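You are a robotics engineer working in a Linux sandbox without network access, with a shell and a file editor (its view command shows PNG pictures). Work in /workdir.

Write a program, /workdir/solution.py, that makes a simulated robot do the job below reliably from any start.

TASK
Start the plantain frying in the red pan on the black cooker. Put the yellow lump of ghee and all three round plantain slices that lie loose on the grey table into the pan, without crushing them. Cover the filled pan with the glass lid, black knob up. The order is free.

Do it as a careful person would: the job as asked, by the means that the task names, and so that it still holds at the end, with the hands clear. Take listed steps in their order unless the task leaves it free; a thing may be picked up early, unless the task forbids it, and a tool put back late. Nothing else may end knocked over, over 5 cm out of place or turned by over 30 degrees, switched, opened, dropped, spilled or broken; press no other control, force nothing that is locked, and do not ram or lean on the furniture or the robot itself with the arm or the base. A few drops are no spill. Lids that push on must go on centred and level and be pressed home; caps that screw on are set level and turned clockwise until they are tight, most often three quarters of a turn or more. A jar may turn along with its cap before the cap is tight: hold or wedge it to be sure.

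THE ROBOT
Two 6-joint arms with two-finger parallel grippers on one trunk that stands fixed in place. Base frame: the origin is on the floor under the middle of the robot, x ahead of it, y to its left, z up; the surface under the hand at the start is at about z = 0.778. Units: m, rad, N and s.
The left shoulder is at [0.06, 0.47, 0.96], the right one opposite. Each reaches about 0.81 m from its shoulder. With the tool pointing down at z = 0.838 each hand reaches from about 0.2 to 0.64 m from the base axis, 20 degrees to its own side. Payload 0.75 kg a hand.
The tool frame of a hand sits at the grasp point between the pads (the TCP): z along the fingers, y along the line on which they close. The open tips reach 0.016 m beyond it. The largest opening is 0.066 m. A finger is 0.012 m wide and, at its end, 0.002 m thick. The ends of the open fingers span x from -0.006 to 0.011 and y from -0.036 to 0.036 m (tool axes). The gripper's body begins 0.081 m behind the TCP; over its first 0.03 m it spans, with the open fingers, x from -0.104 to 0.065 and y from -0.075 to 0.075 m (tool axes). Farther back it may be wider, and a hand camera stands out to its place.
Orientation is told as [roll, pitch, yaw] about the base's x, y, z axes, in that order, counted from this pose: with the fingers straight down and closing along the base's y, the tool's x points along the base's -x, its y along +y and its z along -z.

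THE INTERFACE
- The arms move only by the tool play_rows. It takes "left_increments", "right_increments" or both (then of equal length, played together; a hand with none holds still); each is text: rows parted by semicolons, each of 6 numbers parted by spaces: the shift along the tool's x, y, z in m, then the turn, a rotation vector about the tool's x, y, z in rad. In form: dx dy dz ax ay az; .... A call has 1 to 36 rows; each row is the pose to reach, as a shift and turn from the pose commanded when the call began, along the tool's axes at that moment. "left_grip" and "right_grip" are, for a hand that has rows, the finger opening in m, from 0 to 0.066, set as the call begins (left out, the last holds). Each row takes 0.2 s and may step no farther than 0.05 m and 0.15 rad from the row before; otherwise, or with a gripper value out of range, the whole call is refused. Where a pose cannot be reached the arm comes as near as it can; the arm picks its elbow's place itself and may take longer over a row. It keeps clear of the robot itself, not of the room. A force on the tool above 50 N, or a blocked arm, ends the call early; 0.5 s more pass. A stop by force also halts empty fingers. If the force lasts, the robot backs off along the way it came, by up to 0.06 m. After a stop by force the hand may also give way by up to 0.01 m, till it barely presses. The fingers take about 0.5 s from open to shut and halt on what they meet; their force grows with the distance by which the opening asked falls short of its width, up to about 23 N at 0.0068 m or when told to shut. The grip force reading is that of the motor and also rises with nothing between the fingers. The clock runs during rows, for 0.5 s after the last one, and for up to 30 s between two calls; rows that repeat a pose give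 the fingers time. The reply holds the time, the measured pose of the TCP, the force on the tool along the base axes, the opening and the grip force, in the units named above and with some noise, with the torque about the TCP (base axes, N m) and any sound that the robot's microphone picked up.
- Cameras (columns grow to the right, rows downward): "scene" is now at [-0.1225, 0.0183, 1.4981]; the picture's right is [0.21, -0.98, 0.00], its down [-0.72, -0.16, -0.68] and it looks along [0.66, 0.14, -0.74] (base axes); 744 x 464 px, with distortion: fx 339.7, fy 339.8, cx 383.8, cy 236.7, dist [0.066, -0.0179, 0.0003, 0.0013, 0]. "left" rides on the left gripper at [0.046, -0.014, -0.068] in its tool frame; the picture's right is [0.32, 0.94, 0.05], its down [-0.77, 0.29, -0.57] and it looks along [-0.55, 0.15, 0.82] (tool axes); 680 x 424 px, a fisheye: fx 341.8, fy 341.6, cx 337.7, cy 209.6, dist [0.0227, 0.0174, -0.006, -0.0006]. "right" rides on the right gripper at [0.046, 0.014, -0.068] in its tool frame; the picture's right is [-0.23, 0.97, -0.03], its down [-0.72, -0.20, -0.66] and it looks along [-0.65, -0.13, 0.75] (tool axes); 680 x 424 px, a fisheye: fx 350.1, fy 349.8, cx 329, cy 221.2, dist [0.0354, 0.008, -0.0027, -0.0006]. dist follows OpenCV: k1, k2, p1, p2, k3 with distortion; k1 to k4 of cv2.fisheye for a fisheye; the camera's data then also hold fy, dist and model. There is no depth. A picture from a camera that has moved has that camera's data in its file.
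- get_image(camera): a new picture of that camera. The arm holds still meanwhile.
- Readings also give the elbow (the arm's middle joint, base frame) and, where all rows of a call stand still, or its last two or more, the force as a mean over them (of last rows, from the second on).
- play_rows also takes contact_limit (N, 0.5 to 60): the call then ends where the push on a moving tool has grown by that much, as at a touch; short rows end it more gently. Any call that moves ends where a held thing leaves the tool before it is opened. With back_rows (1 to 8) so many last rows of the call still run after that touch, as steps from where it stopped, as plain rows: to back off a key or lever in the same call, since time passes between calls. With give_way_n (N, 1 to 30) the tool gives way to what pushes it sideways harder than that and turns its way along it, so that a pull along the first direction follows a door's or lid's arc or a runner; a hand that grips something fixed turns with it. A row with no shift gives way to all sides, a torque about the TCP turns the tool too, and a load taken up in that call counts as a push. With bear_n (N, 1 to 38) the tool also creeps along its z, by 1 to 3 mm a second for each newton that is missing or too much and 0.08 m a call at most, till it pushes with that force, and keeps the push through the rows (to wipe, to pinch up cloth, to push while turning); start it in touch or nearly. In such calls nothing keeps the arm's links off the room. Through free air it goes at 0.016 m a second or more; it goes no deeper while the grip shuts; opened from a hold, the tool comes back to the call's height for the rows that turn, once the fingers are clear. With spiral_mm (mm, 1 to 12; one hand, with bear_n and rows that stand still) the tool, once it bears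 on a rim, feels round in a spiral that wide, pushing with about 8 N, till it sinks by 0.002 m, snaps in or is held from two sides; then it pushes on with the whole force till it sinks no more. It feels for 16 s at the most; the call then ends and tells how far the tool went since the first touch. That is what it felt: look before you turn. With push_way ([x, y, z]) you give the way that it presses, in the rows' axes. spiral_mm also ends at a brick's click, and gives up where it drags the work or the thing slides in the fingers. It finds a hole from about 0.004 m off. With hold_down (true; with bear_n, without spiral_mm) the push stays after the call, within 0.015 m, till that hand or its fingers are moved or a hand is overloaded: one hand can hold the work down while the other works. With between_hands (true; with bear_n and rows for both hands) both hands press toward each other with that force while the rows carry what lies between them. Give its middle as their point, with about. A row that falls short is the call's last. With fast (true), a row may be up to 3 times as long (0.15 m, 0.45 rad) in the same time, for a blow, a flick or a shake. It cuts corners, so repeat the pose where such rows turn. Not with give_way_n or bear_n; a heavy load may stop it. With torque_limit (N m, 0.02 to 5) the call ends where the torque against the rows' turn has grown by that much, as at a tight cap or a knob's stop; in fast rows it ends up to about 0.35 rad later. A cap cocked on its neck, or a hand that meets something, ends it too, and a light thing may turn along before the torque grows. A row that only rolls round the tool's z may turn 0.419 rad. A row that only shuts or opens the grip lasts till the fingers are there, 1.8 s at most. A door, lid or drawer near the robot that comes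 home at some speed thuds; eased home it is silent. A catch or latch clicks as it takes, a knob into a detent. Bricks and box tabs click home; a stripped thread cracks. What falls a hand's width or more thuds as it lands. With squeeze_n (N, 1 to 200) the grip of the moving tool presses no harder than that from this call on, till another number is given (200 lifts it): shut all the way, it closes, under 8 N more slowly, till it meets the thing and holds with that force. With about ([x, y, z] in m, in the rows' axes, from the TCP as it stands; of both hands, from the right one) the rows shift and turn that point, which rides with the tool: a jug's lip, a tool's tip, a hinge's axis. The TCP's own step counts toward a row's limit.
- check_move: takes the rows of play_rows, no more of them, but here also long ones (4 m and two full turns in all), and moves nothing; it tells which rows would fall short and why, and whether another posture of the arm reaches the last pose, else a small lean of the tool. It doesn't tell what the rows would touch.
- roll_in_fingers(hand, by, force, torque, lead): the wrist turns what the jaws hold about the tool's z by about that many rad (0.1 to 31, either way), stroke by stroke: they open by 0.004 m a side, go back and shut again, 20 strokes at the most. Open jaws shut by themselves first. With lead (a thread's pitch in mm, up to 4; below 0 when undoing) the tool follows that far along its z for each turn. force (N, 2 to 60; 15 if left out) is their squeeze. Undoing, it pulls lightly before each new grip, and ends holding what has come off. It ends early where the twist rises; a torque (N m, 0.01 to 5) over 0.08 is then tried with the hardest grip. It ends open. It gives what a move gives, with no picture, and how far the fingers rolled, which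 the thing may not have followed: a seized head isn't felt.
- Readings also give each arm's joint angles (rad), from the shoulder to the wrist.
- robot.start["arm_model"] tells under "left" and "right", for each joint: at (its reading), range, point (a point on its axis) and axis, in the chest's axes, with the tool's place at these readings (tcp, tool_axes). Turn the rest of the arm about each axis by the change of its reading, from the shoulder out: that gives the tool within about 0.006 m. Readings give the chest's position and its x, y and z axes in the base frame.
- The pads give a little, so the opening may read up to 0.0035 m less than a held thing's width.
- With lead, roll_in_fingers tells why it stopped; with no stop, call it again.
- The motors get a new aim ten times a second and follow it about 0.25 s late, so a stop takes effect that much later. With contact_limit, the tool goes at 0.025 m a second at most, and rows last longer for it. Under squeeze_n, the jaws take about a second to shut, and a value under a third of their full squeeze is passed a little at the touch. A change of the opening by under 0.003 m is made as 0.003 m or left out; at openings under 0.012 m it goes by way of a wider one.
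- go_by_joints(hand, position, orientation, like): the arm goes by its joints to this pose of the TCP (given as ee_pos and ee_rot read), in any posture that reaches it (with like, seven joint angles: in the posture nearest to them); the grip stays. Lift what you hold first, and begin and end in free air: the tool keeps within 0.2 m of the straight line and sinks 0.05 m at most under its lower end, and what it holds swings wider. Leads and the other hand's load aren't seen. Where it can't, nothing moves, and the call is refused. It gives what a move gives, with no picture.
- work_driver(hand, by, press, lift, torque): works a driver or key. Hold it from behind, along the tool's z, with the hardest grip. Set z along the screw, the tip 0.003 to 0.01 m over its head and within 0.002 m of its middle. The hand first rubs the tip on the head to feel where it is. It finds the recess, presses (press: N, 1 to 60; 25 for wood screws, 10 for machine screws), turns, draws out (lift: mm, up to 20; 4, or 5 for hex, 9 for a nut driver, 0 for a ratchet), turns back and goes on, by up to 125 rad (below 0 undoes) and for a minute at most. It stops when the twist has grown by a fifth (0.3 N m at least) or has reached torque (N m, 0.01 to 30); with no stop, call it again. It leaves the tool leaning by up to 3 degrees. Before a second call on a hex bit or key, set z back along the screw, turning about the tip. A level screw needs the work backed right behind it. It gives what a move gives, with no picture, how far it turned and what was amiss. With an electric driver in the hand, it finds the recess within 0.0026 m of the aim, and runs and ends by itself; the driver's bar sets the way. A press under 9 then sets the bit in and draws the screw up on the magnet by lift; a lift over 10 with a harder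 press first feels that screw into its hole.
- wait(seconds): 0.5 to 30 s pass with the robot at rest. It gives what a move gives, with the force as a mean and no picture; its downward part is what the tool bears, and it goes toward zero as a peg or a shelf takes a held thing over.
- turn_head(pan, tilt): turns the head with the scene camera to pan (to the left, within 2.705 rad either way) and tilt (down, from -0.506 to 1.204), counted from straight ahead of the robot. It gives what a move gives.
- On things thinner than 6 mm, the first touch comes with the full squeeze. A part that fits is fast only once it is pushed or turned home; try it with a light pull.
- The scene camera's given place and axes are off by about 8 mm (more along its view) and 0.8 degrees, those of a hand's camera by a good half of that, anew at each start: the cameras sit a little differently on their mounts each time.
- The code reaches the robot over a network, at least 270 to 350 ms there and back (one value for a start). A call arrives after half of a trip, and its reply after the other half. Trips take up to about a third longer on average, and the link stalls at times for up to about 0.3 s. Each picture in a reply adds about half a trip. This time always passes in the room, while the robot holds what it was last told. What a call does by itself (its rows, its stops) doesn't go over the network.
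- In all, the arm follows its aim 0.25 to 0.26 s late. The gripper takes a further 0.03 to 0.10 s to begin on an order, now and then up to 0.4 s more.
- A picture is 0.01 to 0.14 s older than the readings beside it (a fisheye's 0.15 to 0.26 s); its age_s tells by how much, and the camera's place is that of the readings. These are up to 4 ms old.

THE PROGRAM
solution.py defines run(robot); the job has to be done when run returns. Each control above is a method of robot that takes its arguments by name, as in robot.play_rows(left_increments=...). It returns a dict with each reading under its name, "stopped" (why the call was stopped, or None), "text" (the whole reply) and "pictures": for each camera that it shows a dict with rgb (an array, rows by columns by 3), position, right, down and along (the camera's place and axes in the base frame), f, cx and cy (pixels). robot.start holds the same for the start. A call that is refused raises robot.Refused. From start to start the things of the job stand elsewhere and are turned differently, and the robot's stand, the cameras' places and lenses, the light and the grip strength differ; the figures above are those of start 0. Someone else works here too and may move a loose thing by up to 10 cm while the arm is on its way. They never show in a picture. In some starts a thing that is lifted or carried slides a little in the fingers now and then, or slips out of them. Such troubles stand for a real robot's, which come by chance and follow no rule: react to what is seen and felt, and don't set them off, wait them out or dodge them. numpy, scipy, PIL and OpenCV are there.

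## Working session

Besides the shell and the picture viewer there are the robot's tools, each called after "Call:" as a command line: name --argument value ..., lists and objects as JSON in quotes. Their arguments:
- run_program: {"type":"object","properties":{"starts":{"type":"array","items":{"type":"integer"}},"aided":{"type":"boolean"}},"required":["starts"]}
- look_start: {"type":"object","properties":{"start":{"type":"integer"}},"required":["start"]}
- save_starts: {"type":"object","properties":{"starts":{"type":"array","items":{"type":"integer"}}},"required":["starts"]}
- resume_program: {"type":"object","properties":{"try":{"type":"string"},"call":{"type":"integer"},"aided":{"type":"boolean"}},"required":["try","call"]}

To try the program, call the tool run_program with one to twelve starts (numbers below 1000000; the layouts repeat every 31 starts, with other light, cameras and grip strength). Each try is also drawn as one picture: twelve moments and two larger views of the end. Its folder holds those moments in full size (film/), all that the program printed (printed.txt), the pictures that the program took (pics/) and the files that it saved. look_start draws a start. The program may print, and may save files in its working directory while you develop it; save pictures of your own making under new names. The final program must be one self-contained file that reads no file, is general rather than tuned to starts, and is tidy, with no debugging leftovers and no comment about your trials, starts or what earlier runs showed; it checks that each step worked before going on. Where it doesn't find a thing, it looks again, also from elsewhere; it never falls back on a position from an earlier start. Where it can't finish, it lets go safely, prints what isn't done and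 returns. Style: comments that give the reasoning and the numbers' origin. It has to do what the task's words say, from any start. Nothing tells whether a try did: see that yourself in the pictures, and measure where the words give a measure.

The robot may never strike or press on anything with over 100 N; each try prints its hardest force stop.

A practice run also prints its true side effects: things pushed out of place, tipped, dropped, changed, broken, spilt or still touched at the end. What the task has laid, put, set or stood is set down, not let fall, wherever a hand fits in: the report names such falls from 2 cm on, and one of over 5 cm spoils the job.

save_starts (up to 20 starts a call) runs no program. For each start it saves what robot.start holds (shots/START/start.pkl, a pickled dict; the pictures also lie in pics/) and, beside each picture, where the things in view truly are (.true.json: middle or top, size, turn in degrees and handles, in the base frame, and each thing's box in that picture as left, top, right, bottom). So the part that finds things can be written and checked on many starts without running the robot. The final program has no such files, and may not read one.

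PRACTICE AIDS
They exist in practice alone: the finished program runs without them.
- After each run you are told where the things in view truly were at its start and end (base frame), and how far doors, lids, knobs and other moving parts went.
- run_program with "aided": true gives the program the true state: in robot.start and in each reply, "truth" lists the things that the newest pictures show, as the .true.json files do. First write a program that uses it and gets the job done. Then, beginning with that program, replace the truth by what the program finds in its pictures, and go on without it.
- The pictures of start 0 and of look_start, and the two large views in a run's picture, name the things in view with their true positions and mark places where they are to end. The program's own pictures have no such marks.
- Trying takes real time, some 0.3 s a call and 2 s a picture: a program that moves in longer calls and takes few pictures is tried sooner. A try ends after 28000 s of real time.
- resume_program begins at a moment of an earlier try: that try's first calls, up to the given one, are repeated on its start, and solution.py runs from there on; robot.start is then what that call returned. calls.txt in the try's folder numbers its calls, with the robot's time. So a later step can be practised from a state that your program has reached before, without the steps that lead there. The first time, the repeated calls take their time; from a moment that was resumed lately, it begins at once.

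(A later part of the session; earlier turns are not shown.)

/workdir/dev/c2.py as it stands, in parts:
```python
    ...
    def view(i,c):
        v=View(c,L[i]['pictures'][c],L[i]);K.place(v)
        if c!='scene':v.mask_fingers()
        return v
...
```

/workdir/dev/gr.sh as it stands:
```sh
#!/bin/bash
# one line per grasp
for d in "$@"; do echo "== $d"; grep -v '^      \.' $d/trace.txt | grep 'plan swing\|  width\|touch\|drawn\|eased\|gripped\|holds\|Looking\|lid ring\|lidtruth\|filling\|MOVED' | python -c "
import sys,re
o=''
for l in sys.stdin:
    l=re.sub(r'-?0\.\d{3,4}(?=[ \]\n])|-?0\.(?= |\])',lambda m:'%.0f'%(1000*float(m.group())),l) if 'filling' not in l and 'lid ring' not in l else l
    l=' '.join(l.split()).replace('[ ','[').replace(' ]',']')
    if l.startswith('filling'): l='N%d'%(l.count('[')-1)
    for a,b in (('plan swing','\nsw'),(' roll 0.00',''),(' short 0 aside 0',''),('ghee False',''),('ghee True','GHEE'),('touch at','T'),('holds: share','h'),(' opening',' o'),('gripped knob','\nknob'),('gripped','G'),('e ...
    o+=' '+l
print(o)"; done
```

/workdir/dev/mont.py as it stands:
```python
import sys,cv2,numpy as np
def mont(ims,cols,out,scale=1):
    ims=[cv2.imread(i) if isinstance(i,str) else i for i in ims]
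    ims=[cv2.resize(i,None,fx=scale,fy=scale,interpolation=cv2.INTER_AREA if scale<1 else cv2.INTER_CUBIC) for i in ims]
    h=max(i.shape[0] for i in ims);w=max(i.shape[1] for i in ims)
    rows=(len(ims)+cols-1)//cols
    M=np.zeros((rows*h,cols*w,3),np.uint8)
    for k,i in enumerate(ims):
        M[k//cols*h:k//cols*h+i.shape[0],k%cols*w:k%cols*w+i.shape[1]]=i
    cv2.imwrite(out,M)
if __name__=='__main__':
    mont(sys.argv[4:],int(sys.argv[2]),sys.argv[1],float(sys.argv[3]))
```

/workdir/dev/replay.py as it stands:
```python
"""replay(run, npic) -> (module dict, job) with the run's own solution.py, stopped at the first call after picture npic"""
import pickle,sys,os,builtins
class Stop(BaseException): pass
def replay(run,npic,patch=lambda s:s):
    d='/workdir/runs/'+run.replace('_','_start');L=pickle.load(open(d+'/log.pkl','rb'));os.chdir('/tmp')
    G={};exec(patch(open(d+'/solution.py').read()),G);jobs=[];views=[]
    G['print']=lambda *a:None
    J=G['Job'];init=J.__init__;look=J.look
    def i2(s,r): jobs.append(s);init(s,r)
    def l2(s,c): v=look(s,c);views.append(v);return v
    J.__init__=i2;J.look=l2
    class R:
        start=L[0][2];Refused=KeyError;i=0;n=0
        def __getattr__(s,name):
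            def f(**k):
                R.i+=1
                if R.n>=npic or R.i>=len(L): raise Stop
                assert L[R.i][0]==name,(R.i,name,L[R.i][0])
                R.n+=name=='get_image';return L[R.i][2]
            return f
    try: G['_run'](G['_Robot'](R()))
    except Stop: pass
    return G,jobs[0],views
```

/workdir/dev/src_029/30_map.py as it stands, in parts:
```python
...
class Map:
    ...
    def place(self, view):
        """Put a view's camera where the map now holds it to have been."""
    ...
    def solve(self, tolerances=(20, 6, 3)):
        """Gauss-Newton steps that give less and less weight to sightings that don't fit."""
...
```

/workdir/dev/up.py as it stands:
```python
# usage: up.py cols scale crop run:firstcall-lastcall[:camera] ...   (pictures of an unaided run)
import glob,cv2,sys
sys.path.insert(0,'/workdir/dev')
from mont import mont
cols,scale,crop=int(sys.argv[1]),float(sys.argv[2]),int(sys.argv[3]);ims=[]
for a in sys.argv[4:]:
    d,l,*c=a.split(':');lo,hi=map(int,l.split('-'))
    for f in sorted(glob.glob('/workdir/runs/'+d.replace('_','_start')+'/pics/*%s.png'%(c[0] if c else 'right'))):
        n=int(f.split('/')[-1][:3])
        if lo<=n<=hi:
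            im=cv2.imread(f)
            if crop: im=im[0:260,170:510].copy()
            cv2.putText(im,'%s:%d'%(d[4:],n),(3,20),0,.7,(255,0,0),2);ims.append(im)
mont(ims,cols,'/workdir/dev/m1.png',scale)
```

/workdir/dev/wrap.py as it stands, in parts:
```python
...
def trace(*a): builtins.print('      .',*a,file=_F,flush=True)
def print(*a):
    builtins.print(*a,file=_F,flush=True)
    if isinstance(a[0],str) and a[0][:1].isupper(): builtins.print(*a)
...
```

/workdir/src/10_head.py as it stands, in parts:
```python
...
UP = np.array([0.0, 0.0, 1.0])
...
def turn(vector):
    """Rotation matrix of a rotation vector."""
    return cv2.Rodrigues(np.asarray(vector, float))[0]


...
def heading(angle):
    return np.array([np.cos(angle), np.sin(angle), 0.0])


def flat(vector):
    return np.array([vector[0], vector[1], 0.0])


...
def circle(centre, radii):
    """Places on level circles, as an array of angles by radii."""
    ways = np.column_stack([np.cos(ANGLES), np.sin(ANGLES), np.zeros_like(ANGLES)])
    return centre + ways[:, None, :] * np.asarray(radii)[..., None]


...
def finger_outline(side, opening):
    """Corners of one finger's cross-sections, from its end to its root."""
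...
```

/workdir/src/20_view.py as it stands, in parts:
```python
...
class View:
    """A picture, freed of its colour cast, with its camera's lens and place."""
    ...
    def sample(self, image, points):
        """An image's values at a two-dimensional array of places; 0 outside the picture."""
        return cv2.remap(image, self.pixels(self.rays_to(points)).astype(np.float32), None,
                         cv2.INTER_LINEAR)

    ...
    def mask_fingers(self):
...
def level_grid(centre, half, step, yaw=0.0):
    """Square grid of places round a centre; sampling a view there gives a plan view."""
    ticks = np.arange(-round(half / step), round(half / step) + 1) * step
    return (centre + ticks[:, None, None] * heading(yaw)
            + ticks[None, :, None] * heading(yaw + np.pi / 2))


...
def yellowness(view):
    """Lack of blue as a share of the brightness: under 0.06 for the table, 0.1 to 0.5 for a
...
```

View /workdir/dev/m1.png

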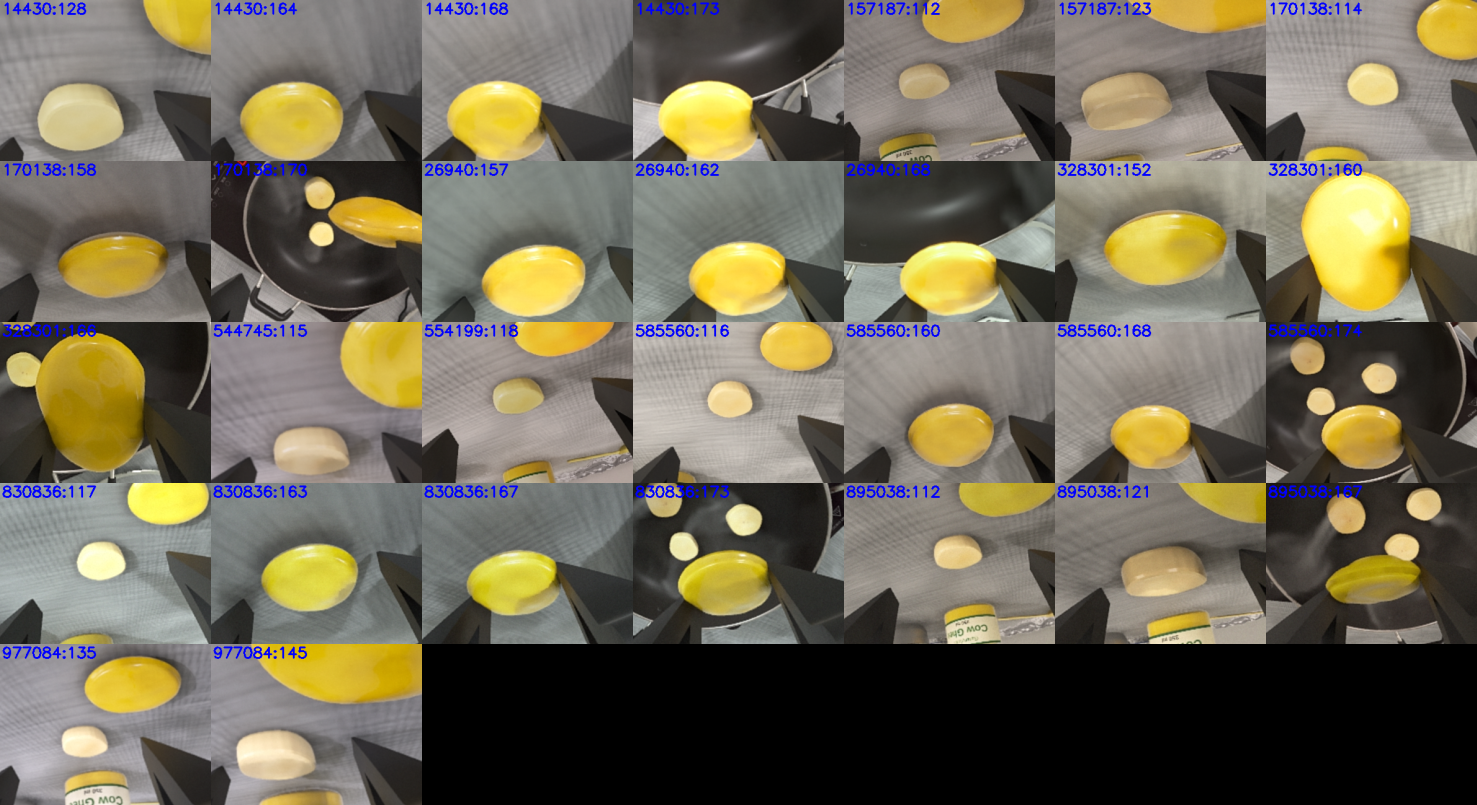

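```bash
cd /workdir && python dev/up.py 7 0.62 1 031_170138:145-182 031_554199:147-185 031_977084:175-215 031_157187:145-168 031_544745:150-175 031_895038:145-168 031_977084:30-62; dev/gr.sh runs/029_start* runs/027_start* runs/028_start* | grep 'GHEE\|==' | cut -c1-230
```

```text
== runs/029_start12
sw 0.90 lean 0.85 short 0 aside -4 w 42 w 43 GHEE T [-1 1 -1] b 4.5 E [-1 1 0] b 0.1 h 1.00 o 66 G [-1 1 0] o 61 b -0.5 G [-0 1 0] o 40 b -0.3 Looking again: the right arm halted: stopped in row 5 (right hand): the held thing left
sw 0.95 lean 0.80 w 41 w 41 GHEE T [-0 0 -1] b 4.7 E [0 1 0] b 0.2 h 1.00 o 66 G [0 1 0] o 64 b -0.1 G [0 1 0] o 64 b -0.8 G [-0 0 0] o 59 b -0.7 G [2 -0 2] o 33 b -1.1 h 1.00 o 33 h 1.00 o 33 N5 
== runs/029_start26
sw 0.90 lean 0.90 short 2 aside -4 w 42 w 42 GHEE T [-1 0 -0] b 4.4 E [-1 1 0] b -1.4 h 1.00 o 66 G [-2 1 0] o 64 b -0.9 G [-2 2 0] o 60 b -1.3 G [-2 2 0] o 37 b 0.5 Looking again: the right arm halted: stopped in row 4 (right han
== runs/029_start4
sw 0.90 lean 0.85 short 0 aside -4 w 42 w 42 GHEE T [0 1 0] b 4.2 E [2 1 2] b -1.8 h 1.00 o 66 G [2 1 1] o 34 b -1.6 h 1.00 o 34 h 1.00 o 34 N8 
== runs/029_start7
sw 0.90 lean 0.58 w 41 w 43 GHEE T [0 1 0] b 6.4 E [2 1 0] b -0.2 h 1.00 o 66 G [2 2 1] o 34 b -0.1 h 1.00 o 34 h 1.00 o 34 N9 
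== runs/029_start78
sw 0.41 lean 0.98 short 6 aside -33 w 46 w 46 GHEE drawn from [0 -1 1] b 3.5 drawn [27 -48 -3] b 4.5 N3 
sw 0.41 lean 0.85 w 46 w 48 GHEE T [1 -0 -0] b 5.6 E [3 -1 0] b -1.8 h 1.00 o 66 G [2 1 0] o 37 b 0.2 h 1.00 o 37 h 1.00 o 37 N4 
== runs/029_start9
sw 0.86 lean 0.80 short 0 aside -4 w 42 w 42 GHEE T [0 2 -0] b 5.9 E [1 2 0] b 0.8 h 1.00 o 66 G [2 1 0] o 52 b 0.9 G [2 1 0] o 40 b -0.2 h 1.00 o 35 h 1.00 o 35 N6 
== runs/027_start107
sw 0.45 lean 0.98 short 4 aside -33 w 44 w 43 GHEE drawn from [0 -2 2] b 3.7 drawn [23 -51 -0] b 3.5 N3 
sw 0.45 lean 0.98 short 4 aside -33 w 43 w 42 GHEE drawn from [1 -0 1] b 3.1 drawn [23 -49 -1] b 1.5 N3 
sw 0.00 lean 0.88 w 39 w 37 GHEE T [-1 -1 -0] b 5.4 E [0 2 3] b 0.6 h 0.92 o 66 Looking again: the right arm halted: stopped in row 1 (right hand): the held thing left the tool; the commanded pose is now the measured one. Looking 
sw 0.00 lean 0.88 w 33 w 32 GHEE T [1 -0 -1] b 7.0 E [2 -1 0] b 1.3 h 0.96 o 66 G [7 -6 0] o 50 b -0.1 G [7 -6 0] o 33 b -0.1 G [5 -1 0] o 23 b -0.4 h 0.82 o 22 h 0.76 o 22 N8 
== runs/027_start18
sw 0.86 lean 0.88 short 2 aside -4 w 43 w 43 GHEE T [0 1 -0] b 4.8 E [1 1 0] b 0.6 h 1.00 o 66 G [1 1 0] o 64 b 0.2 G [1 1 0] o 62 b 0.5 G [2 1 0] o 53 b -2.6 G [2 1 0] o 34 b -3.3 h 1.00 o 34 h 1.00 o 34 N8 
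== runs/027_start19
== runs/027_start25
sw 0.90 lean 0.58 w 41 w 43 GHEE T [3 1 -0] b 5.2 E [3 2 1] b 0.5 h 1.00 o 66 G [3 2 1] o 33 b -0.4 h 1.00 o 33 h 1.00 o 33 N8 
== runs/027_start26
sw 0.90 lean 0.85 short 0 aside -4 w 42 w 41 GHEE T [-0 1 -0] b 4.4 E [-0 1 0] b -1.8 h 1.00 o 66 G [-1 1 0] o 63 b -1.1 G [1 2 3] o 46 b -1.6 G [1 2 1] o 32 b -2.1 h 0.86 o 32 h 1.00 o 32 N6 N8 
== runs/027_start27
sw 1.04 lean 0.53 w 42 w 42 GHEE T [-0 0 0] b 4.7 E [0 2 1] b -1.6 h 1.00 o 66 G [0 2 1] o 34 b -1.6 h 1.00 o 33 h 1.00 o 33 N6 
== runs/027_start29
sw 0.99 lean 0.45 w 41 w 41 GHEE T [-1 -1 0] b 4.0 E [-0 -0 0] b -1.6 h 1.00 o 66 G [-0 0 -0] o 33 b -2.4 h 1.00 o 33 h 1.00 o 33 N6 
== runs/027_start30
sw 0.99 lean 0.83 short 0 aside -4 w 42 w 42 GHEE T [0 1 1] b 4.2 E [2 -0 2] b -1.2 h 1.00 o 66 G [2 -0 0] o 33 b -0.8 h 0.96 o 33 h 0.96 o 33 N7 
== runs/027_start65
sw 0.63 lean 0.88 short 2 aside -4 w 43 w 43 GHEE T [1 -2 -1] b 4.8 E [3 -0 4] b 0.3 h 1.00 o 66 G [2 -0 1] o 35 b -0.5 h 0.86 o 35 h 0.96 o 35 N4 
== runs/027_start90
sw 0.05 lean 0.53 short 0 aside -33 w 51 w 51 GHEE drawn from [1 -0 1] b 2.7 drawn [22 -53 -1] b 2.7 N3 
sw 0.45 lean 0.88 w 41 w 44 GHEE T [2 1 -0] b 6.6 E [3 1 1] b -0.4 h 0.98 o 66 G [3 1 1] o 33 b -1.1 h 0.98 o 33 h 1.00 o 33 N8 
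== runs/028_start26
== runs/028_start29
```

View /workdir/dev/m1.png

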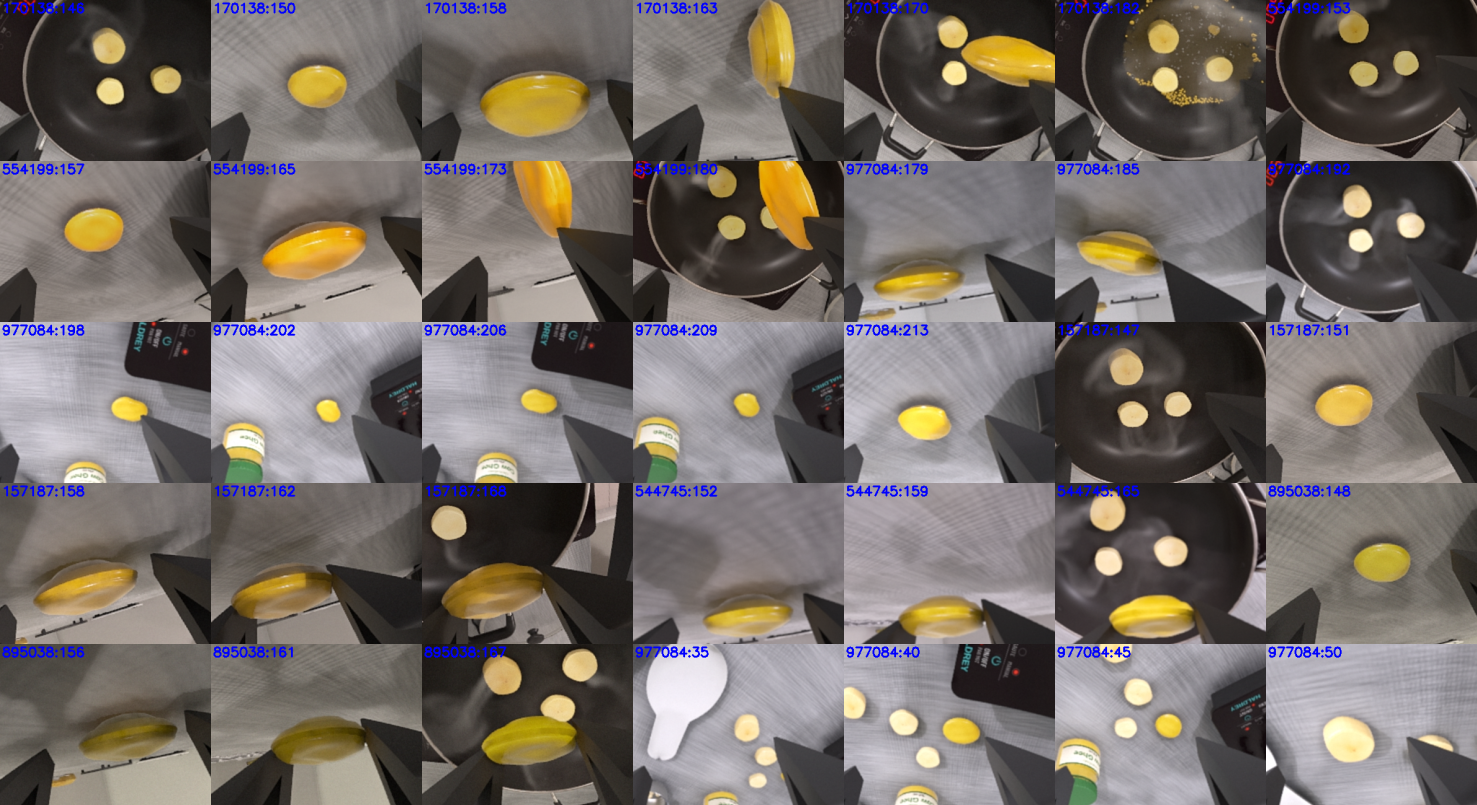

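```bash
cd /workdir; cat > dev/r1.py <<'E'
import sys,re,pickle,numpy as np,os
sys.path.insert(0,'/workdir/dev')
from replay import replay
for run in sys.argv[1:]:
    t=open('/workdir/runs/'+run.replace('_','_start')+'/trace.txt').read()
    P=[]
    for blk in t.split('plan swing')[1:]:
        m=re.search(r'eased[^\n]*\n  \[pic (\d+)',blk)
        if m: P.append((int(m.group(1)),'ghee True' in blk,'missed a piece' in blk or 'slipped away' in blk,blk[:16]))
    if not P: continue
    def patch(s): return s.replace("            view.mask_fingers()\n","            view.mask_fingers();view.then=(view.origin,view.axes,view.true_tool,self.map.table);view.q=self.reading['right_joint angles'];view.pic=reply['pictures'][camera]\n")
    G,job,views=replay(run,P[-1][0]+2,patch)
    def dump(v):
        job.map.place(v);return dict(pic=v.pic,free=v.free>0,origin=v.origin,axes=v.axes,true_tool=v.true_tool,tool=v.tool,then=v.then,q=v.q,opening=v.opening)
    pickle.dump((job.map.table,[dump(v) for v in views[5:7]],[(p,[dump(v) for v in views[p[0]-2:p[0]+2] if v.camera=='right']) for p in P]),open('/workdir/dev/r1_%s.pkl'%run,'wb'));print(run,P)
E
(timeout 560 python dev/r1.py 029_12 029_26 029_4 029_7 029_78 029_9 027_107 > /tmp/a.txt 2>&1 &  timeout 560 python dev/r1.py 027_18 027_25 027_26 027_27 027_29 027_30 027_65 027_90 > /tmp/b.txt 2>&1; wait); cut -c1-260 /tmp/a.txt /tmp/b.txt
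```

```text
029_12 [(11, False, False, ' 0.00 lean 0.35 '), (18, False, False, ' 0.09 lean 0.50 '), (25, False, False, ' -0.27 lean 0.60'), (32, True, True, ' 0.90 lean 0.85 '), (40, True, False, ' 0.95 lean 0.80 ')]
029_26 [(11, False, False, ' 0.00 lean 0.35 '), (18, False, False, ' 0.09 lean 0.50 '), (25, False, False, ' -0.31 lean 0.65'), (32, True, False, ' 0.90 lean 0.90 ')]
029_4 [(13, False, False, ' 0.00 lean 0.33 '), (20, False, False, ' 0.09 lean 0.53 '), (27, False, False, ' 0.00 lean 0.53 '), (34, True, False, ' 0.90 lean 0.85 ')]
029_7 [(11, False, False, ' 0.00 lean 0.08 '), (18, False, False, ' 0.00 lean 0.33 '), (25, False, False, ' 0.00 lean 0.43 '), (32, True, False, ' 0.90 lean 0.58 ')]
029_78 [(9, False, False, ' 0.00 lean 0.65 '), (16, False, False, ' 0.09 lean 0.83 '), (30, False, False, ' 0.23 lean 0.85 '), (44, True, False, ' 0.41 lean 0.85 ')]
029_9 [(11, False, False, ' 0.00 lean 0.33 '), (18, False, False, ' 0.05 lean 0.50 '), (25, False, False, ' 0.00 lean 0.55 '), (32, True, False, ' 0.86 lean 0.80 ')]
027_107 [(9, False, False, ' 0.00 lean 0.73 '), (16, False, False, ' 0.18 lean 0.85 '), (30, False, False, ' 0.32 lean 0.90 '), (51, True, True, ' 0.00 lean 0.88 '), (61, True, False, ' 0.00 lean 0.88 ')]
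027_18 [(9, False, False, ' 0.00 lean 0.40 '), (16, False, False, ' 0.18 lean 0.68 '), (23, False, False, ' 0.59 lean 0.85 '), (30, True, False, ' 0.86 lean 0.88 ')]
027_25 [(11, False, False, ' 0.00 lean 0.12 '), (18, False, False, ' 0.00 lean 0.38 '), (25, False, False, ' 0.00 lean 0.45 '), (32, True, False, ' 0.90 lean 0.58 ')]
027_26 [(11, False, False, ' 0.00 lean 0.35 '), (18, False, True, ' 0.14 lean 0.53 '), (53, False, False, ' -0.27 lean 0.60'), (60, True, False, ' 0.90 lean 0.85 ')]
027_27 [(11, False, False, ' 0.00 lean 0.23 '), (18, False, False, ' 0.00 lean 0.38 '), (25, False, False, ' 0.00 lean 0.48 '), (32, True, False, ' 1.04 lean 0.53 ')]
027_29 [(11, False, False, ' 0.00 lean 0.12 '), (18, False, False, ' 0.00 lean 0.35 '), (25, False, False, ' 0.00 lean 0.45 '), (32, True, False, ' 0.99 lean 0.45 ')]
027_30 [(11, False, False, ' 0.00 lean 0.40 '), (18, False, False, ' 0.00 lean 0.40 '), (25, False, False, ' -0.22 lean 0.62'), (32, True, False, ' 0.99 lean 0.83 ')]
027_65 [(11, False, False, ' 0.00 lean 0.43 '), (18, False, True, ' 0.00 lean 0.73 '), (26, False, False, ' 0.00 lean 0.73 '), (33, False, False, ' 0.41 lean 0.85 '), (40, True, False, ' 0.63 lean 0.88 ')]
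027_90 [(9, False, False, ' 0.00 lean 0.55 '), (16, False, False, ' 0.23 lean 0.80 '), (23, False, False, ' -0.27 lean 0.80'), (37, True, False, ' 0.45 lean 0.88 ')]
```

```bash
cd /workdir && cat > dev/r2.py <<'E'
import sys,pickle,numpy as np,glob,time
sys.path.insert(0,'/workdir/dev')
from mont import mont
exec(''.join(l for f in ('10_head','20_view') for l in open('/workdir/src/%s.py'%f)))
from scipy import optimize
np.set_printoptions(precision=1,suppress=True,linewidth=200)
def mk(v):
    w=View('scene',v['pic'],None);w.origin,w.axes=v['origin'],v['axes'];w.free=v['free'].astype(np.float32)
    ok=(w.free>0)&(yellowness(w)<.07)&(w.grey>.35)
    w.ok=cv2.erode(ok.astype(np.uint8),np.ones((7,7),np.uint8),borderValue=0).astype(np.float32);w.lg=np.log(np.maximum(cv2.GaussianBlur(w.grey,(0,0),.8),.1));return w
def plan(v,grid,s):
    m=(v.sample(v.ok,grid)>.99).astype(np.float32);a=v.sample(v.lg,grid)*m
    B=lambda x,s:cv2.GaussianBlur(x,(0,0),s)
    h=B(a,s)/(B(m,s)+1e-4)-B(a,3*s)/(B(m,3*s)+1e-4)
    return h*m/np.sqrt(B(h*h*m,12)/(B(m,12)+1e-4)+1e-5),m
def align(ref,v,centre):
    grid=level_grid(centre,.11,.001);o,A=v.origin.copy(),v.axes.copy();x=np.zeros(6)
    w=np.exp(-.5*(np.linalg.norm(grid-centre,axis=2)/.07)**2)
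    for s in (4,2.5,1.5,1.0):
        R,mr=plan(ref,grid,s)
        def res(x):
            v.origin=o+x[3:]*.001;v.axes=turn(x[:3]*.01)@A;P,m=plan(v,grid,s);return P,m
        for it in range(5):
            P,m=res(x);M=cv2.erode(m*mr,np.ones((5,5),np.uint8))*w
            Jc=np.array([((res(x+.3*e)[0]-P)*M).ravel()/.3 for e in np.eye(6)])
            x-=1.5*np.linalg.solve(Jc@Jc.T+1e-1*np.eye(6),Jc@((P-R)*M).ravel())
    P,m=res(x);M=m*mr*w
    return (P*R*M).sum()/np.sqrt((P*P*M).sum()*(R*R*M).sum()),R,P
ims=[]
for run in sys.argv[2:]:
    table,refs,G=pickle.load(open('/workdir/dev/r1_%s.pkl'%run,'rb'));ref=mk(refs[0])
    for (n,ghee,miss,txt),vs in G:
        if ghee!=(sys.argv[1]=='g'): continue
        o=''
        for d in vs[1:3]:
            v=mk(d);p,T=d['true_tool'];c=flat(p+d['origin'])/2+table*UP
            ncc,R,P=align(ref,v,c);M=v.axes@d['axes'].T;p2,T2=v.origin+M@(p-d['origin']),M@T
            h=[(p2+finger_outline(s,d['opening'])[:4]@T2.T)[:,2].min()-table for s in (1,-1)]
            o+=' | ncc %.2f roll %.1f (map %.1f read %.1f) h+- %s'%(ncc,np.degrees(T2[2,1]),np.degrees(d['then'][2][1][2,1]),np.degrees(d['tool'][1][2,1]),np.array(h)*1e3)
            if d is vs[1]: ims+=[cv2.cvtColor(np.clip(128+50*X,0,255).astype(np.uint8),8) for X in (R,P)]
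        print(run,n,txt,'MISS' if miss else '    ',o,flush=True)
mont(ims[:18],6,'/workdir/dev/m1.png',1)
E
time python dev/r2.py g 029_12 029_26 029_4 029_7 029_78 029_9 027_107 027_18 027_25 027_26 027_27 027_29 027_30 027_65 027_90
```

```text
029_12 32  0.90 lean 0.85  MISS  | ncc -0.01 roll 2.1 (map -0.3 read -0.1) h+- [5.3 2.8] | ncc 0.16 roll 10.4 (map -0.4 read -0.2) h+- [14.4  6.8]
029_12 40  0.95 lean 0.80        | ncc 0.00 roll 1.0 (map -0.3 read -0.1) h+- [3.9 2.7] | ncc 0.17 roll 9.0 (map -0.9 read -0.7) h+- [11.2  5.8]
029_26 32  0.90 lean 0.90        | ncc 0.07 roll 4.0 (map -1.0 read 1.3) h+- [ 1.9 -2.8] | ncc 0.02 roll 6.2 (map -0.8 read 1.5) h+- [6.5 2.3]
029_4 34  0.90 lean 0.85        | ncc 0.07 roll 1.5 (map -2.1 read -1.2) h+- [6.8 5. ] | ncc 0.12 roll 4.1 (map -2.2 read -1.3) h+- [5.1 2.6]
029_7 32  0.90 lean 0.58        | ncc 0.38 roll 3.3 (map -0.1 read -2.9) h+- [ 2.2 -1.8] | ncc -0.05 roll 14.4 (map -0.2 read -2.9) h+- [14.5  5.5]
029_78 44  0.41 lean 0.85        | ncc 0.10 roll 4.9 (map -0.7 read -0.6) h+- [-1.4 -7.3] | ncc 0.17 roll 5.7 (map -0.6 read -0.4) h+- [-2.6 -6.5]
029_9 32  0.86 lean 0.80        | ncc 0.04 roll 1.4 (map -0.5 read 4.6) h+- [4.3 2.6] | ncc 0.13 roll 1.6 (map -0.8 read 4.3) h+- [8.1 6.9]
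027_107 51  0.00 lean 0.88  MISS  | ncc 0.04 roll 1.2 (map -0.0 read 1.6) h+- [6.3 4.8] | ncc 0.18 roll 10.9 (map 0.1 read 1.8) h+- [55.1 49.5]
027_107 61  0.00 lean 0.88        | ncc -0.04 roll 3.7 (map -0.4 read 1.1) h+- [7.2 2.8] | ncc 0.02 roll 1.8 (map -0.4 read 1.1) h+- [8.8 8. ]
027_18 30  0.86 lean 0.88        | ncc 0.17 roll 1.3 (map -0.2 read 1.7) h+- [-7.1 -8.7] | ncc 0.16 roll 2.5 (map -0.8 read 1.1) h+- [2.5 1. ]
027_25 32  0.90 lean 0.58        | ncc 0.10 roll 3.7 (map -0.5 read -3.1) h+- [ 1.7 -2.7] | ncc 0.05 roll 4.5 (map -0.5 read -3.1) h+- [5.8 3. ]
027_26 60  0.90 lean 0.85        | ncc 0.07 roll 8.0 (map -0.6 read 1.8) h+- [13.5  4. ] | ncc 0.09 roll 6.7 (map -1.3 read 1.1) h+- [11.4  7.4]
027_27 32  1.04 lean 0.53        | ncc 0.32 roll 4.3 (map 0.5 read 1.7) h+- [5.6 0.5] | ncc -0.01 roll 8.7 (map 0.5 read 1.7) h+- [12.8  7.5]
027_29 32  0.99 lean 0.45        | ncc 0.34 roll 3.7 (map 0.5 read 2.3) h+- [ 3.3 -1.1] | ncc 0.06 roll 7.1 (map 0.5 read 2.3) h+- [9.8 5.5]
027_30 32  0.99 lean 0.83        | ncc 0.24 roll 2.6 (map -0.6 read -0.3) h+- [6.8 3.7] | ncc 0.32 roll 2.6 (map -0.6 read -0.3) h+- [3.7 2.1]
027_65 40  0.63 lean 0.88        | ncc 0.13 roll 5.8 (map -0.7 read -3.1) h+- [13.2  6.4] | ncc 0.12 roll 6.2 (map -0.6 read -3.1) h+- [ 3.8 -0.3]
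027_90 37  0.45 lean 0.88        | ncc 0.14 roll 10.3 (map -1.1 read -1.7) h+- [ 6.8 -5.4] | ncc 0.05 roll 3.6 (map -1.2 read -1.8) h+- [-5.1 -7.3]
real	0m38.625s
user	0m38.523s
sys	0m0.228s
```

View /workdir/dev/m1.png

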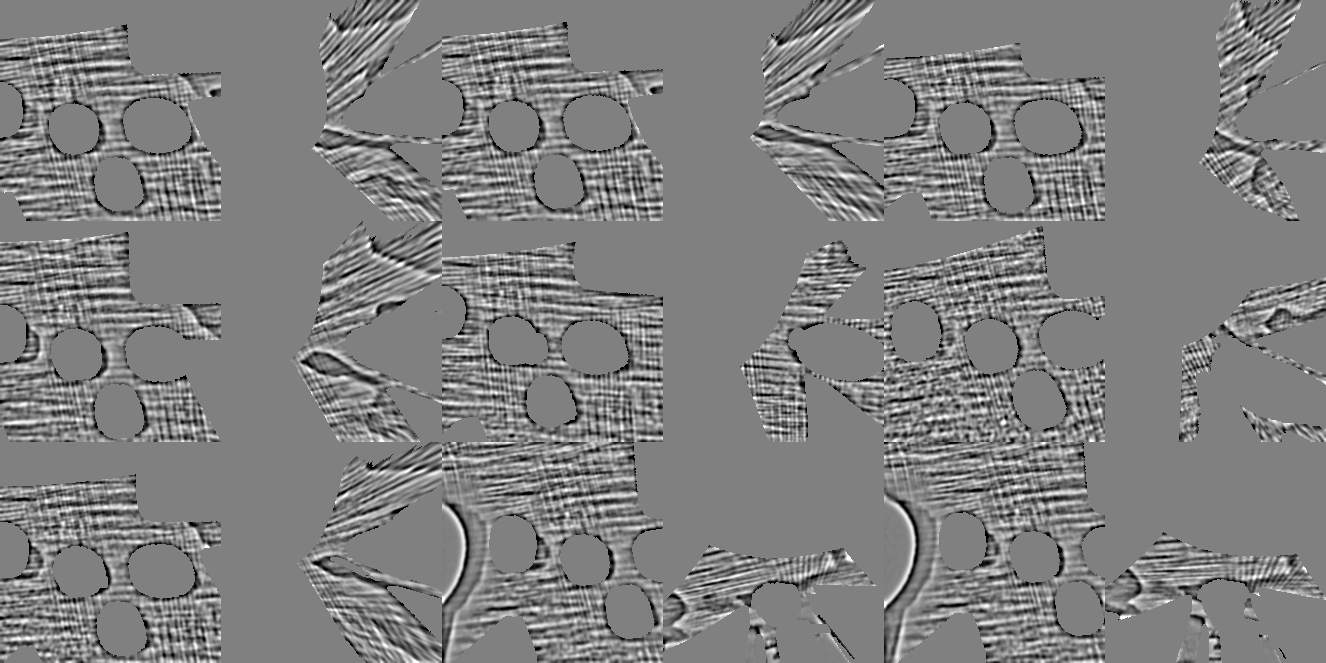

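```bash
cd /workdir; cat > dev/r3.py <<'E'
exec(open('/workdir/dev/r2.py').read().split('def plan')[0])
# plan view of the head's picture in the cooker's frame, to get the table's edges
L=pickle.load(open('/workdir/runs/029_start12/log.pkl','rb'))
r=[r for n,k,r in L if n=='get_image' and k['camera']=='scene'][0];v=View('scene',r['pictures']['scene'],None)
ck=[t for t in L[0][2]['truth'] if t['name']=='induction cooker'][0];yaw=np.radians(ck['yaw']);c=flat(ck['centre'])+ck['foot_top_z'][0]*UP
g=level_grid(c,1.0,.0025,yaw);im=np.clip(v.sample(v.rgb,g)[::-1,::-1,::-1]*200,0,255).astype(np.uint8).copy()
for i in range(0,801,40): cv2.circle(im,(400,i),2,(0,0,255),-1);cv2.circle(im,(i,400),2,(0,0,255),-1)
table,refs,G=pickle.load(open('/workdir/dev/r1_029_12.pkl','rb'))
a=np.vstack([G[i][1][1]['pic']['rgb'][:400,:,::-1] for i in (3,1)])
cv2.imwrite('/workdir/dev/m1.png',np.hstack([im[:800],a]))
E
python dev/r3.py
```

```text
(no output)
```

View /workdir/dev/m1.png

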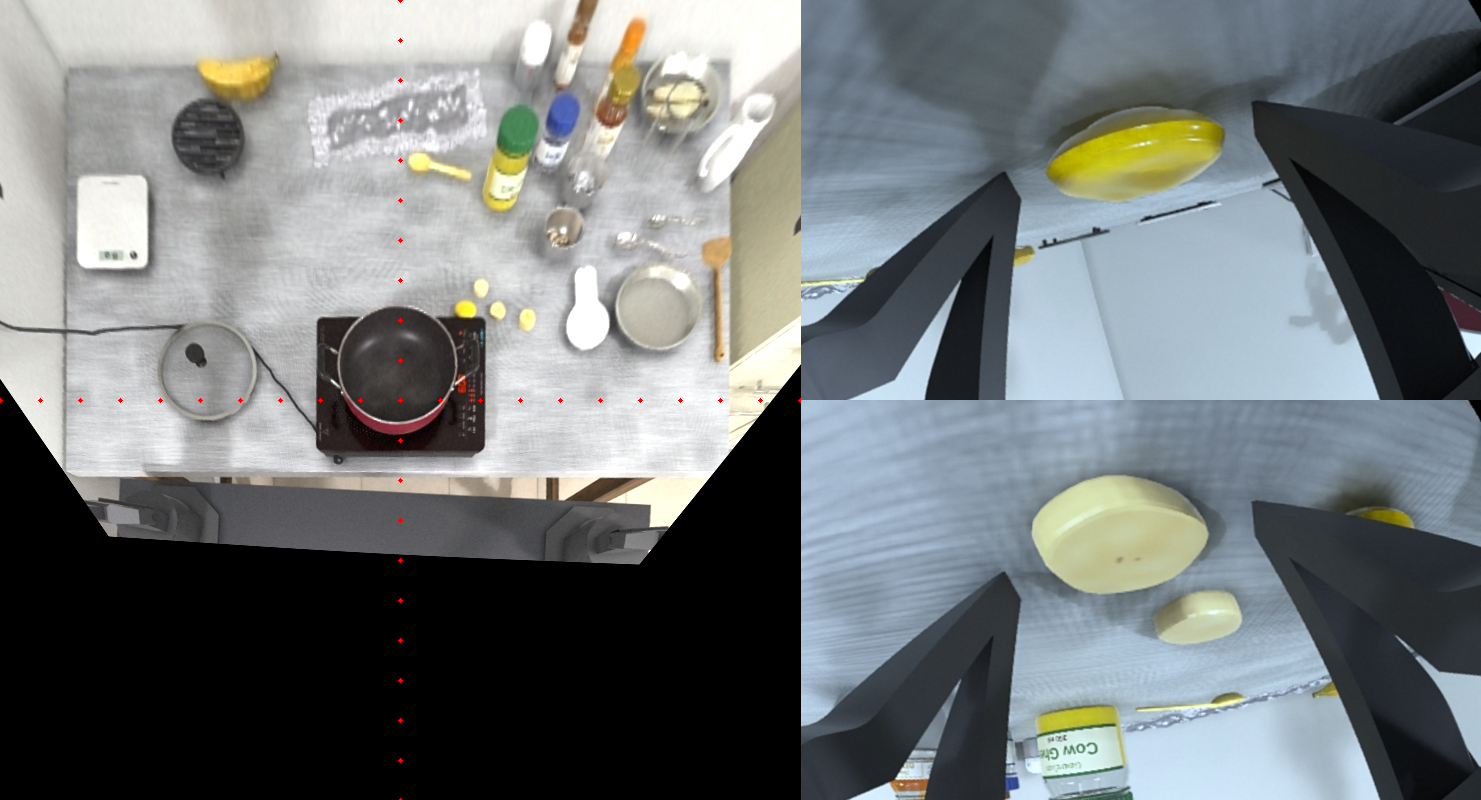

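```bash
cd /workdir && cat > dev/r4.py <<'E'
exec(open('/workdir/dev/r2.py').read().split('def plan')[0])
ims=[]
for run in sys.argv[1:]:
    table,refs,G=pickle.load(open('/workdir/dev/r1_%s.pkl'%run,'rb'))
    L=pickle.load(open('/workdir/runs/'+run.replace('_','_start')+'/log.pkl','rb'))
    ck=[t for n,k,r in L for t in r.get('truth') or [] if t['name']=='induction cooker'][0];yaw=np.radians(ck['yaw']);c=np.array(ck['centre'])
    for (n,ghee,miss,txt),vs in G:
        if not ghee: continue
        d=vs[1];v=mk(d);v.origin,v.axes,(p,T),tb=d['then'];az0=np.arctan2(-T[0,1],T[1,1])
        az=az0+np.radians(np.linspace(45,-45,361));W=np.stack([np.cos(az),np.sin(az),0*az],-1)
        D=np.min([(.83-(v.origin-c)@h)/np.maximum(W@h,1e-3) for h in (heading(yaw),heading(yaw+np.pi/2))],0)
        el=np.arctan2(tb-v.origin[2],D)[None]+np.radians(np.linspace(6,-6,145))[:,None]
        pts=v.origin+W[None]*np.cos(el)[...,None]+np.sin(el)[...,None]*UP
        im=v.sample(d['pic']['rgb'],pts)[...,::-1].copy();im[72,::4]=(0,0,255);im[60,::12]=im[84,::12]=(0,0,255);im[-1]=255
        cv2.putText(im,'%s %s map %.1f %s'%(run,txt,np.degrees(T[2,1]),'MISS'*miss),(3,138),0,.45,(0,255,255),1);ims.append(im)
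mont(ims,4,'/workdir/dev/m1.png',1)
E
python dev/r4.py 029_12 029_26 029_4 029_7 029_78 029_9 027_107 027_18 027_25 027_26 027_27 027_29 027_30 027_65 027_90
```

```text
(no output)
```

View /workdir/dev/m1.png

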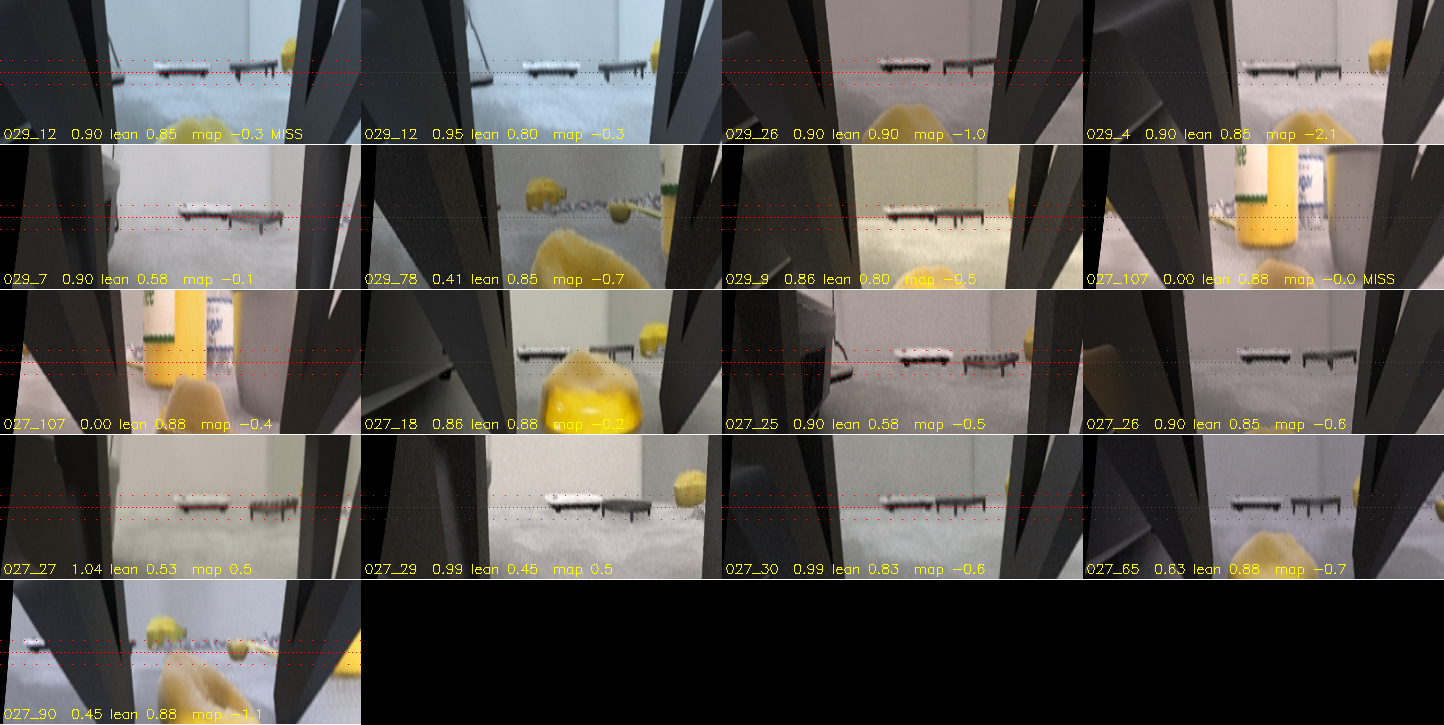

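```bash
cd /workdir; sed -n '/ghee True/,/missed/p' runs/029_start12/trace.txt | head -32 | cut -c1-220 | tail -22; python - <<'E'
import cv2,numpy as np,sys,pickle
sys.path.insert(0,'dev')
from mont import mont
ims=[]
for s,ns in (('623844',(152,155,187,192)),('170138',(158,163)),('977084',(179,185)),('554199',(165,173))):
    for n in ns:
        im=cv2.imread('runs/031_start%s/pics/%03d_right.png'%(s,n))[0:260,160:530];im=np.clip(im*(170/np.median(im)),0,255).astype(np.uint8);cv2.putText(im,'%s:%d'%(s,n),(3,20),0,.6,(255,0,0),2);ims.append(im)
P=[r['pictures'] for n,k,r in pickle.load(open('runs/029_start12/log.pkl','rb')) if n=='get_image']
for i in (32,33): ims.append(P[i-1]['right']['rgb'][0:260,160:530,::-1].copy())
mont(ims,4,'dev/m1.png',1)
E
```

```text
  [pic 32 call 133 right]
  holds: share 1.00 opening 0.0659
      . 216.3 r 1 cmd [ 0.6597 -0.1766  0.8177] err [ -7.6  -2.1 -23.7] [-0.6  2.7  0.2] b -0.5 w 0.0608 1.7 q [0.25, 1.154, 0.0, 0.763, 0.93, 1.012, -1.559] None
  gripped [-0.0011  0.0009  0.0003] opening 0.0608 b -0.5
      . 218.5 r 2 cmd [ 0.6603 -0.1764  0.8207] err [ -6.9  -2.2 -26.7] [-0.5  2.6 -0.1] b -1.1 w 0.0478 1.8 q [0.25, 1.154, 0.0, 0.766, 0.935, 1.004, -1.566] None
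      . 220.3 r 1 cmd [ 0.6603 -0.1764  0.8207] err [ -7.7  -2.  -26.5] [-0.6  2.8 -0. ] b -0.3 w 0.0398 1.2 q [0.25, 1.154, 0.0, 0.766, 0.932, 1.009, -1.56] None
  gripped [-0.0005  0.0013  0.0005] opening 0.0398 b -0.3
  [pic 33 call 137 right]
      . 223.0 r 6 cmd [ 0.6657 -0.175   0.8502] err [-11.3  -3.5 -49.6] [-1.6  4.5  0.2] b 0.2 w 0.0361 0.1 q [0.251, 1.141, 0.0, 0.764, 0.923, 1.009, -1.56] stopped in row 5 (right hand): the held thing left the tool; t
Looking again: the right arm halted: stopped in row 5 (right hand): the held thing left the tool; the commanded pose is now the measured one.
      . 225.1 r 6 cmd [ 0.6607 -0.1769  0.8301] err [ -4.3  -0.6 -18.8] [-0.2  1.4  0.2] b -4.8 w 0.0361 0.1 q [0.251, 1.126, 0.0, 0.764, 0.929, 1.009, -1.569] None
  [pic 34 call 140 right]
  holds: share 0.24 opening 0.0361
      . 227.1 r 1 cmd [ 0.6607 -0.1769  0.8301] err [ -4.5  -1.  -17.8] [-0.2  1.4  0.1] b -5.2 w 0.066 0.0 q [0.251, 1.121, 0.0, 0.771, 0.929, 1.005, -1.567] None
Looking again: the fingers missed a piece of food.
  width 0.0411 ghee True
      . 261.4 r 4 cmd [ 0.6531 -0.1768  0.8348] err [ -1.8  -3.9 -10.5] [-0.7  1.1  0.2] b 2.8 w 0.066 0.0 q [0.255, 1.15, 0.0, 0.632, 0.801, 1.148, -1.417] None
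      . 262.7 r 2 cmd [ 0.6549 -0.1728  0.8172] err [ -2.9  -2.7 -10.7] [-0.7  1.3 -0. ] b 2.9 w 0.066 0.0 q [0.264, 1.182, 0.0, 0.632, 0.819, 1.11, -1.454] None
      . 263.8 r 1 cmd [ 0.656  -0.1741  0.8102] err [-4.1 -1.2 -9.9] [-0.7  1.5  0.3] b 2.8 w 0.066 0.0 q [0.264, 1.192, 0.0, 0.632, 0.824, 1.101, -1.466] None
      . 264.9 r 1 cmd [ 0.6573 -0.1755  0.807 ] err [-2.9  0.1 -7.5] [-0.3  0.8  0.1] b 2.7 w 0.066 0.0 q [0.262, 1.196, 0.0, 0.632, 0.834, 1.089, -1.482] None
      . 265.9 r 1 cmd [ 0.656  -0.1768  0.8041] err [-3.7  0.5 -9.5] [-0.5  0.9  0.3] b 2.4 w 0.066 0.1 q [0.26, 1.201, 0.0, 0.637, 0.831, 1.093, -1.478] None
      . 267.0 r 1 cmd [ 0.656  -0.1768  0.801 ] err [-3.2  0.2 -6.8] [0.  0.7 0.2] b 3.9 w 0.0656 0.1 q [0.258, 1.201, 0.0, 0.644, 0.845, 1.087, -1.491] None
```

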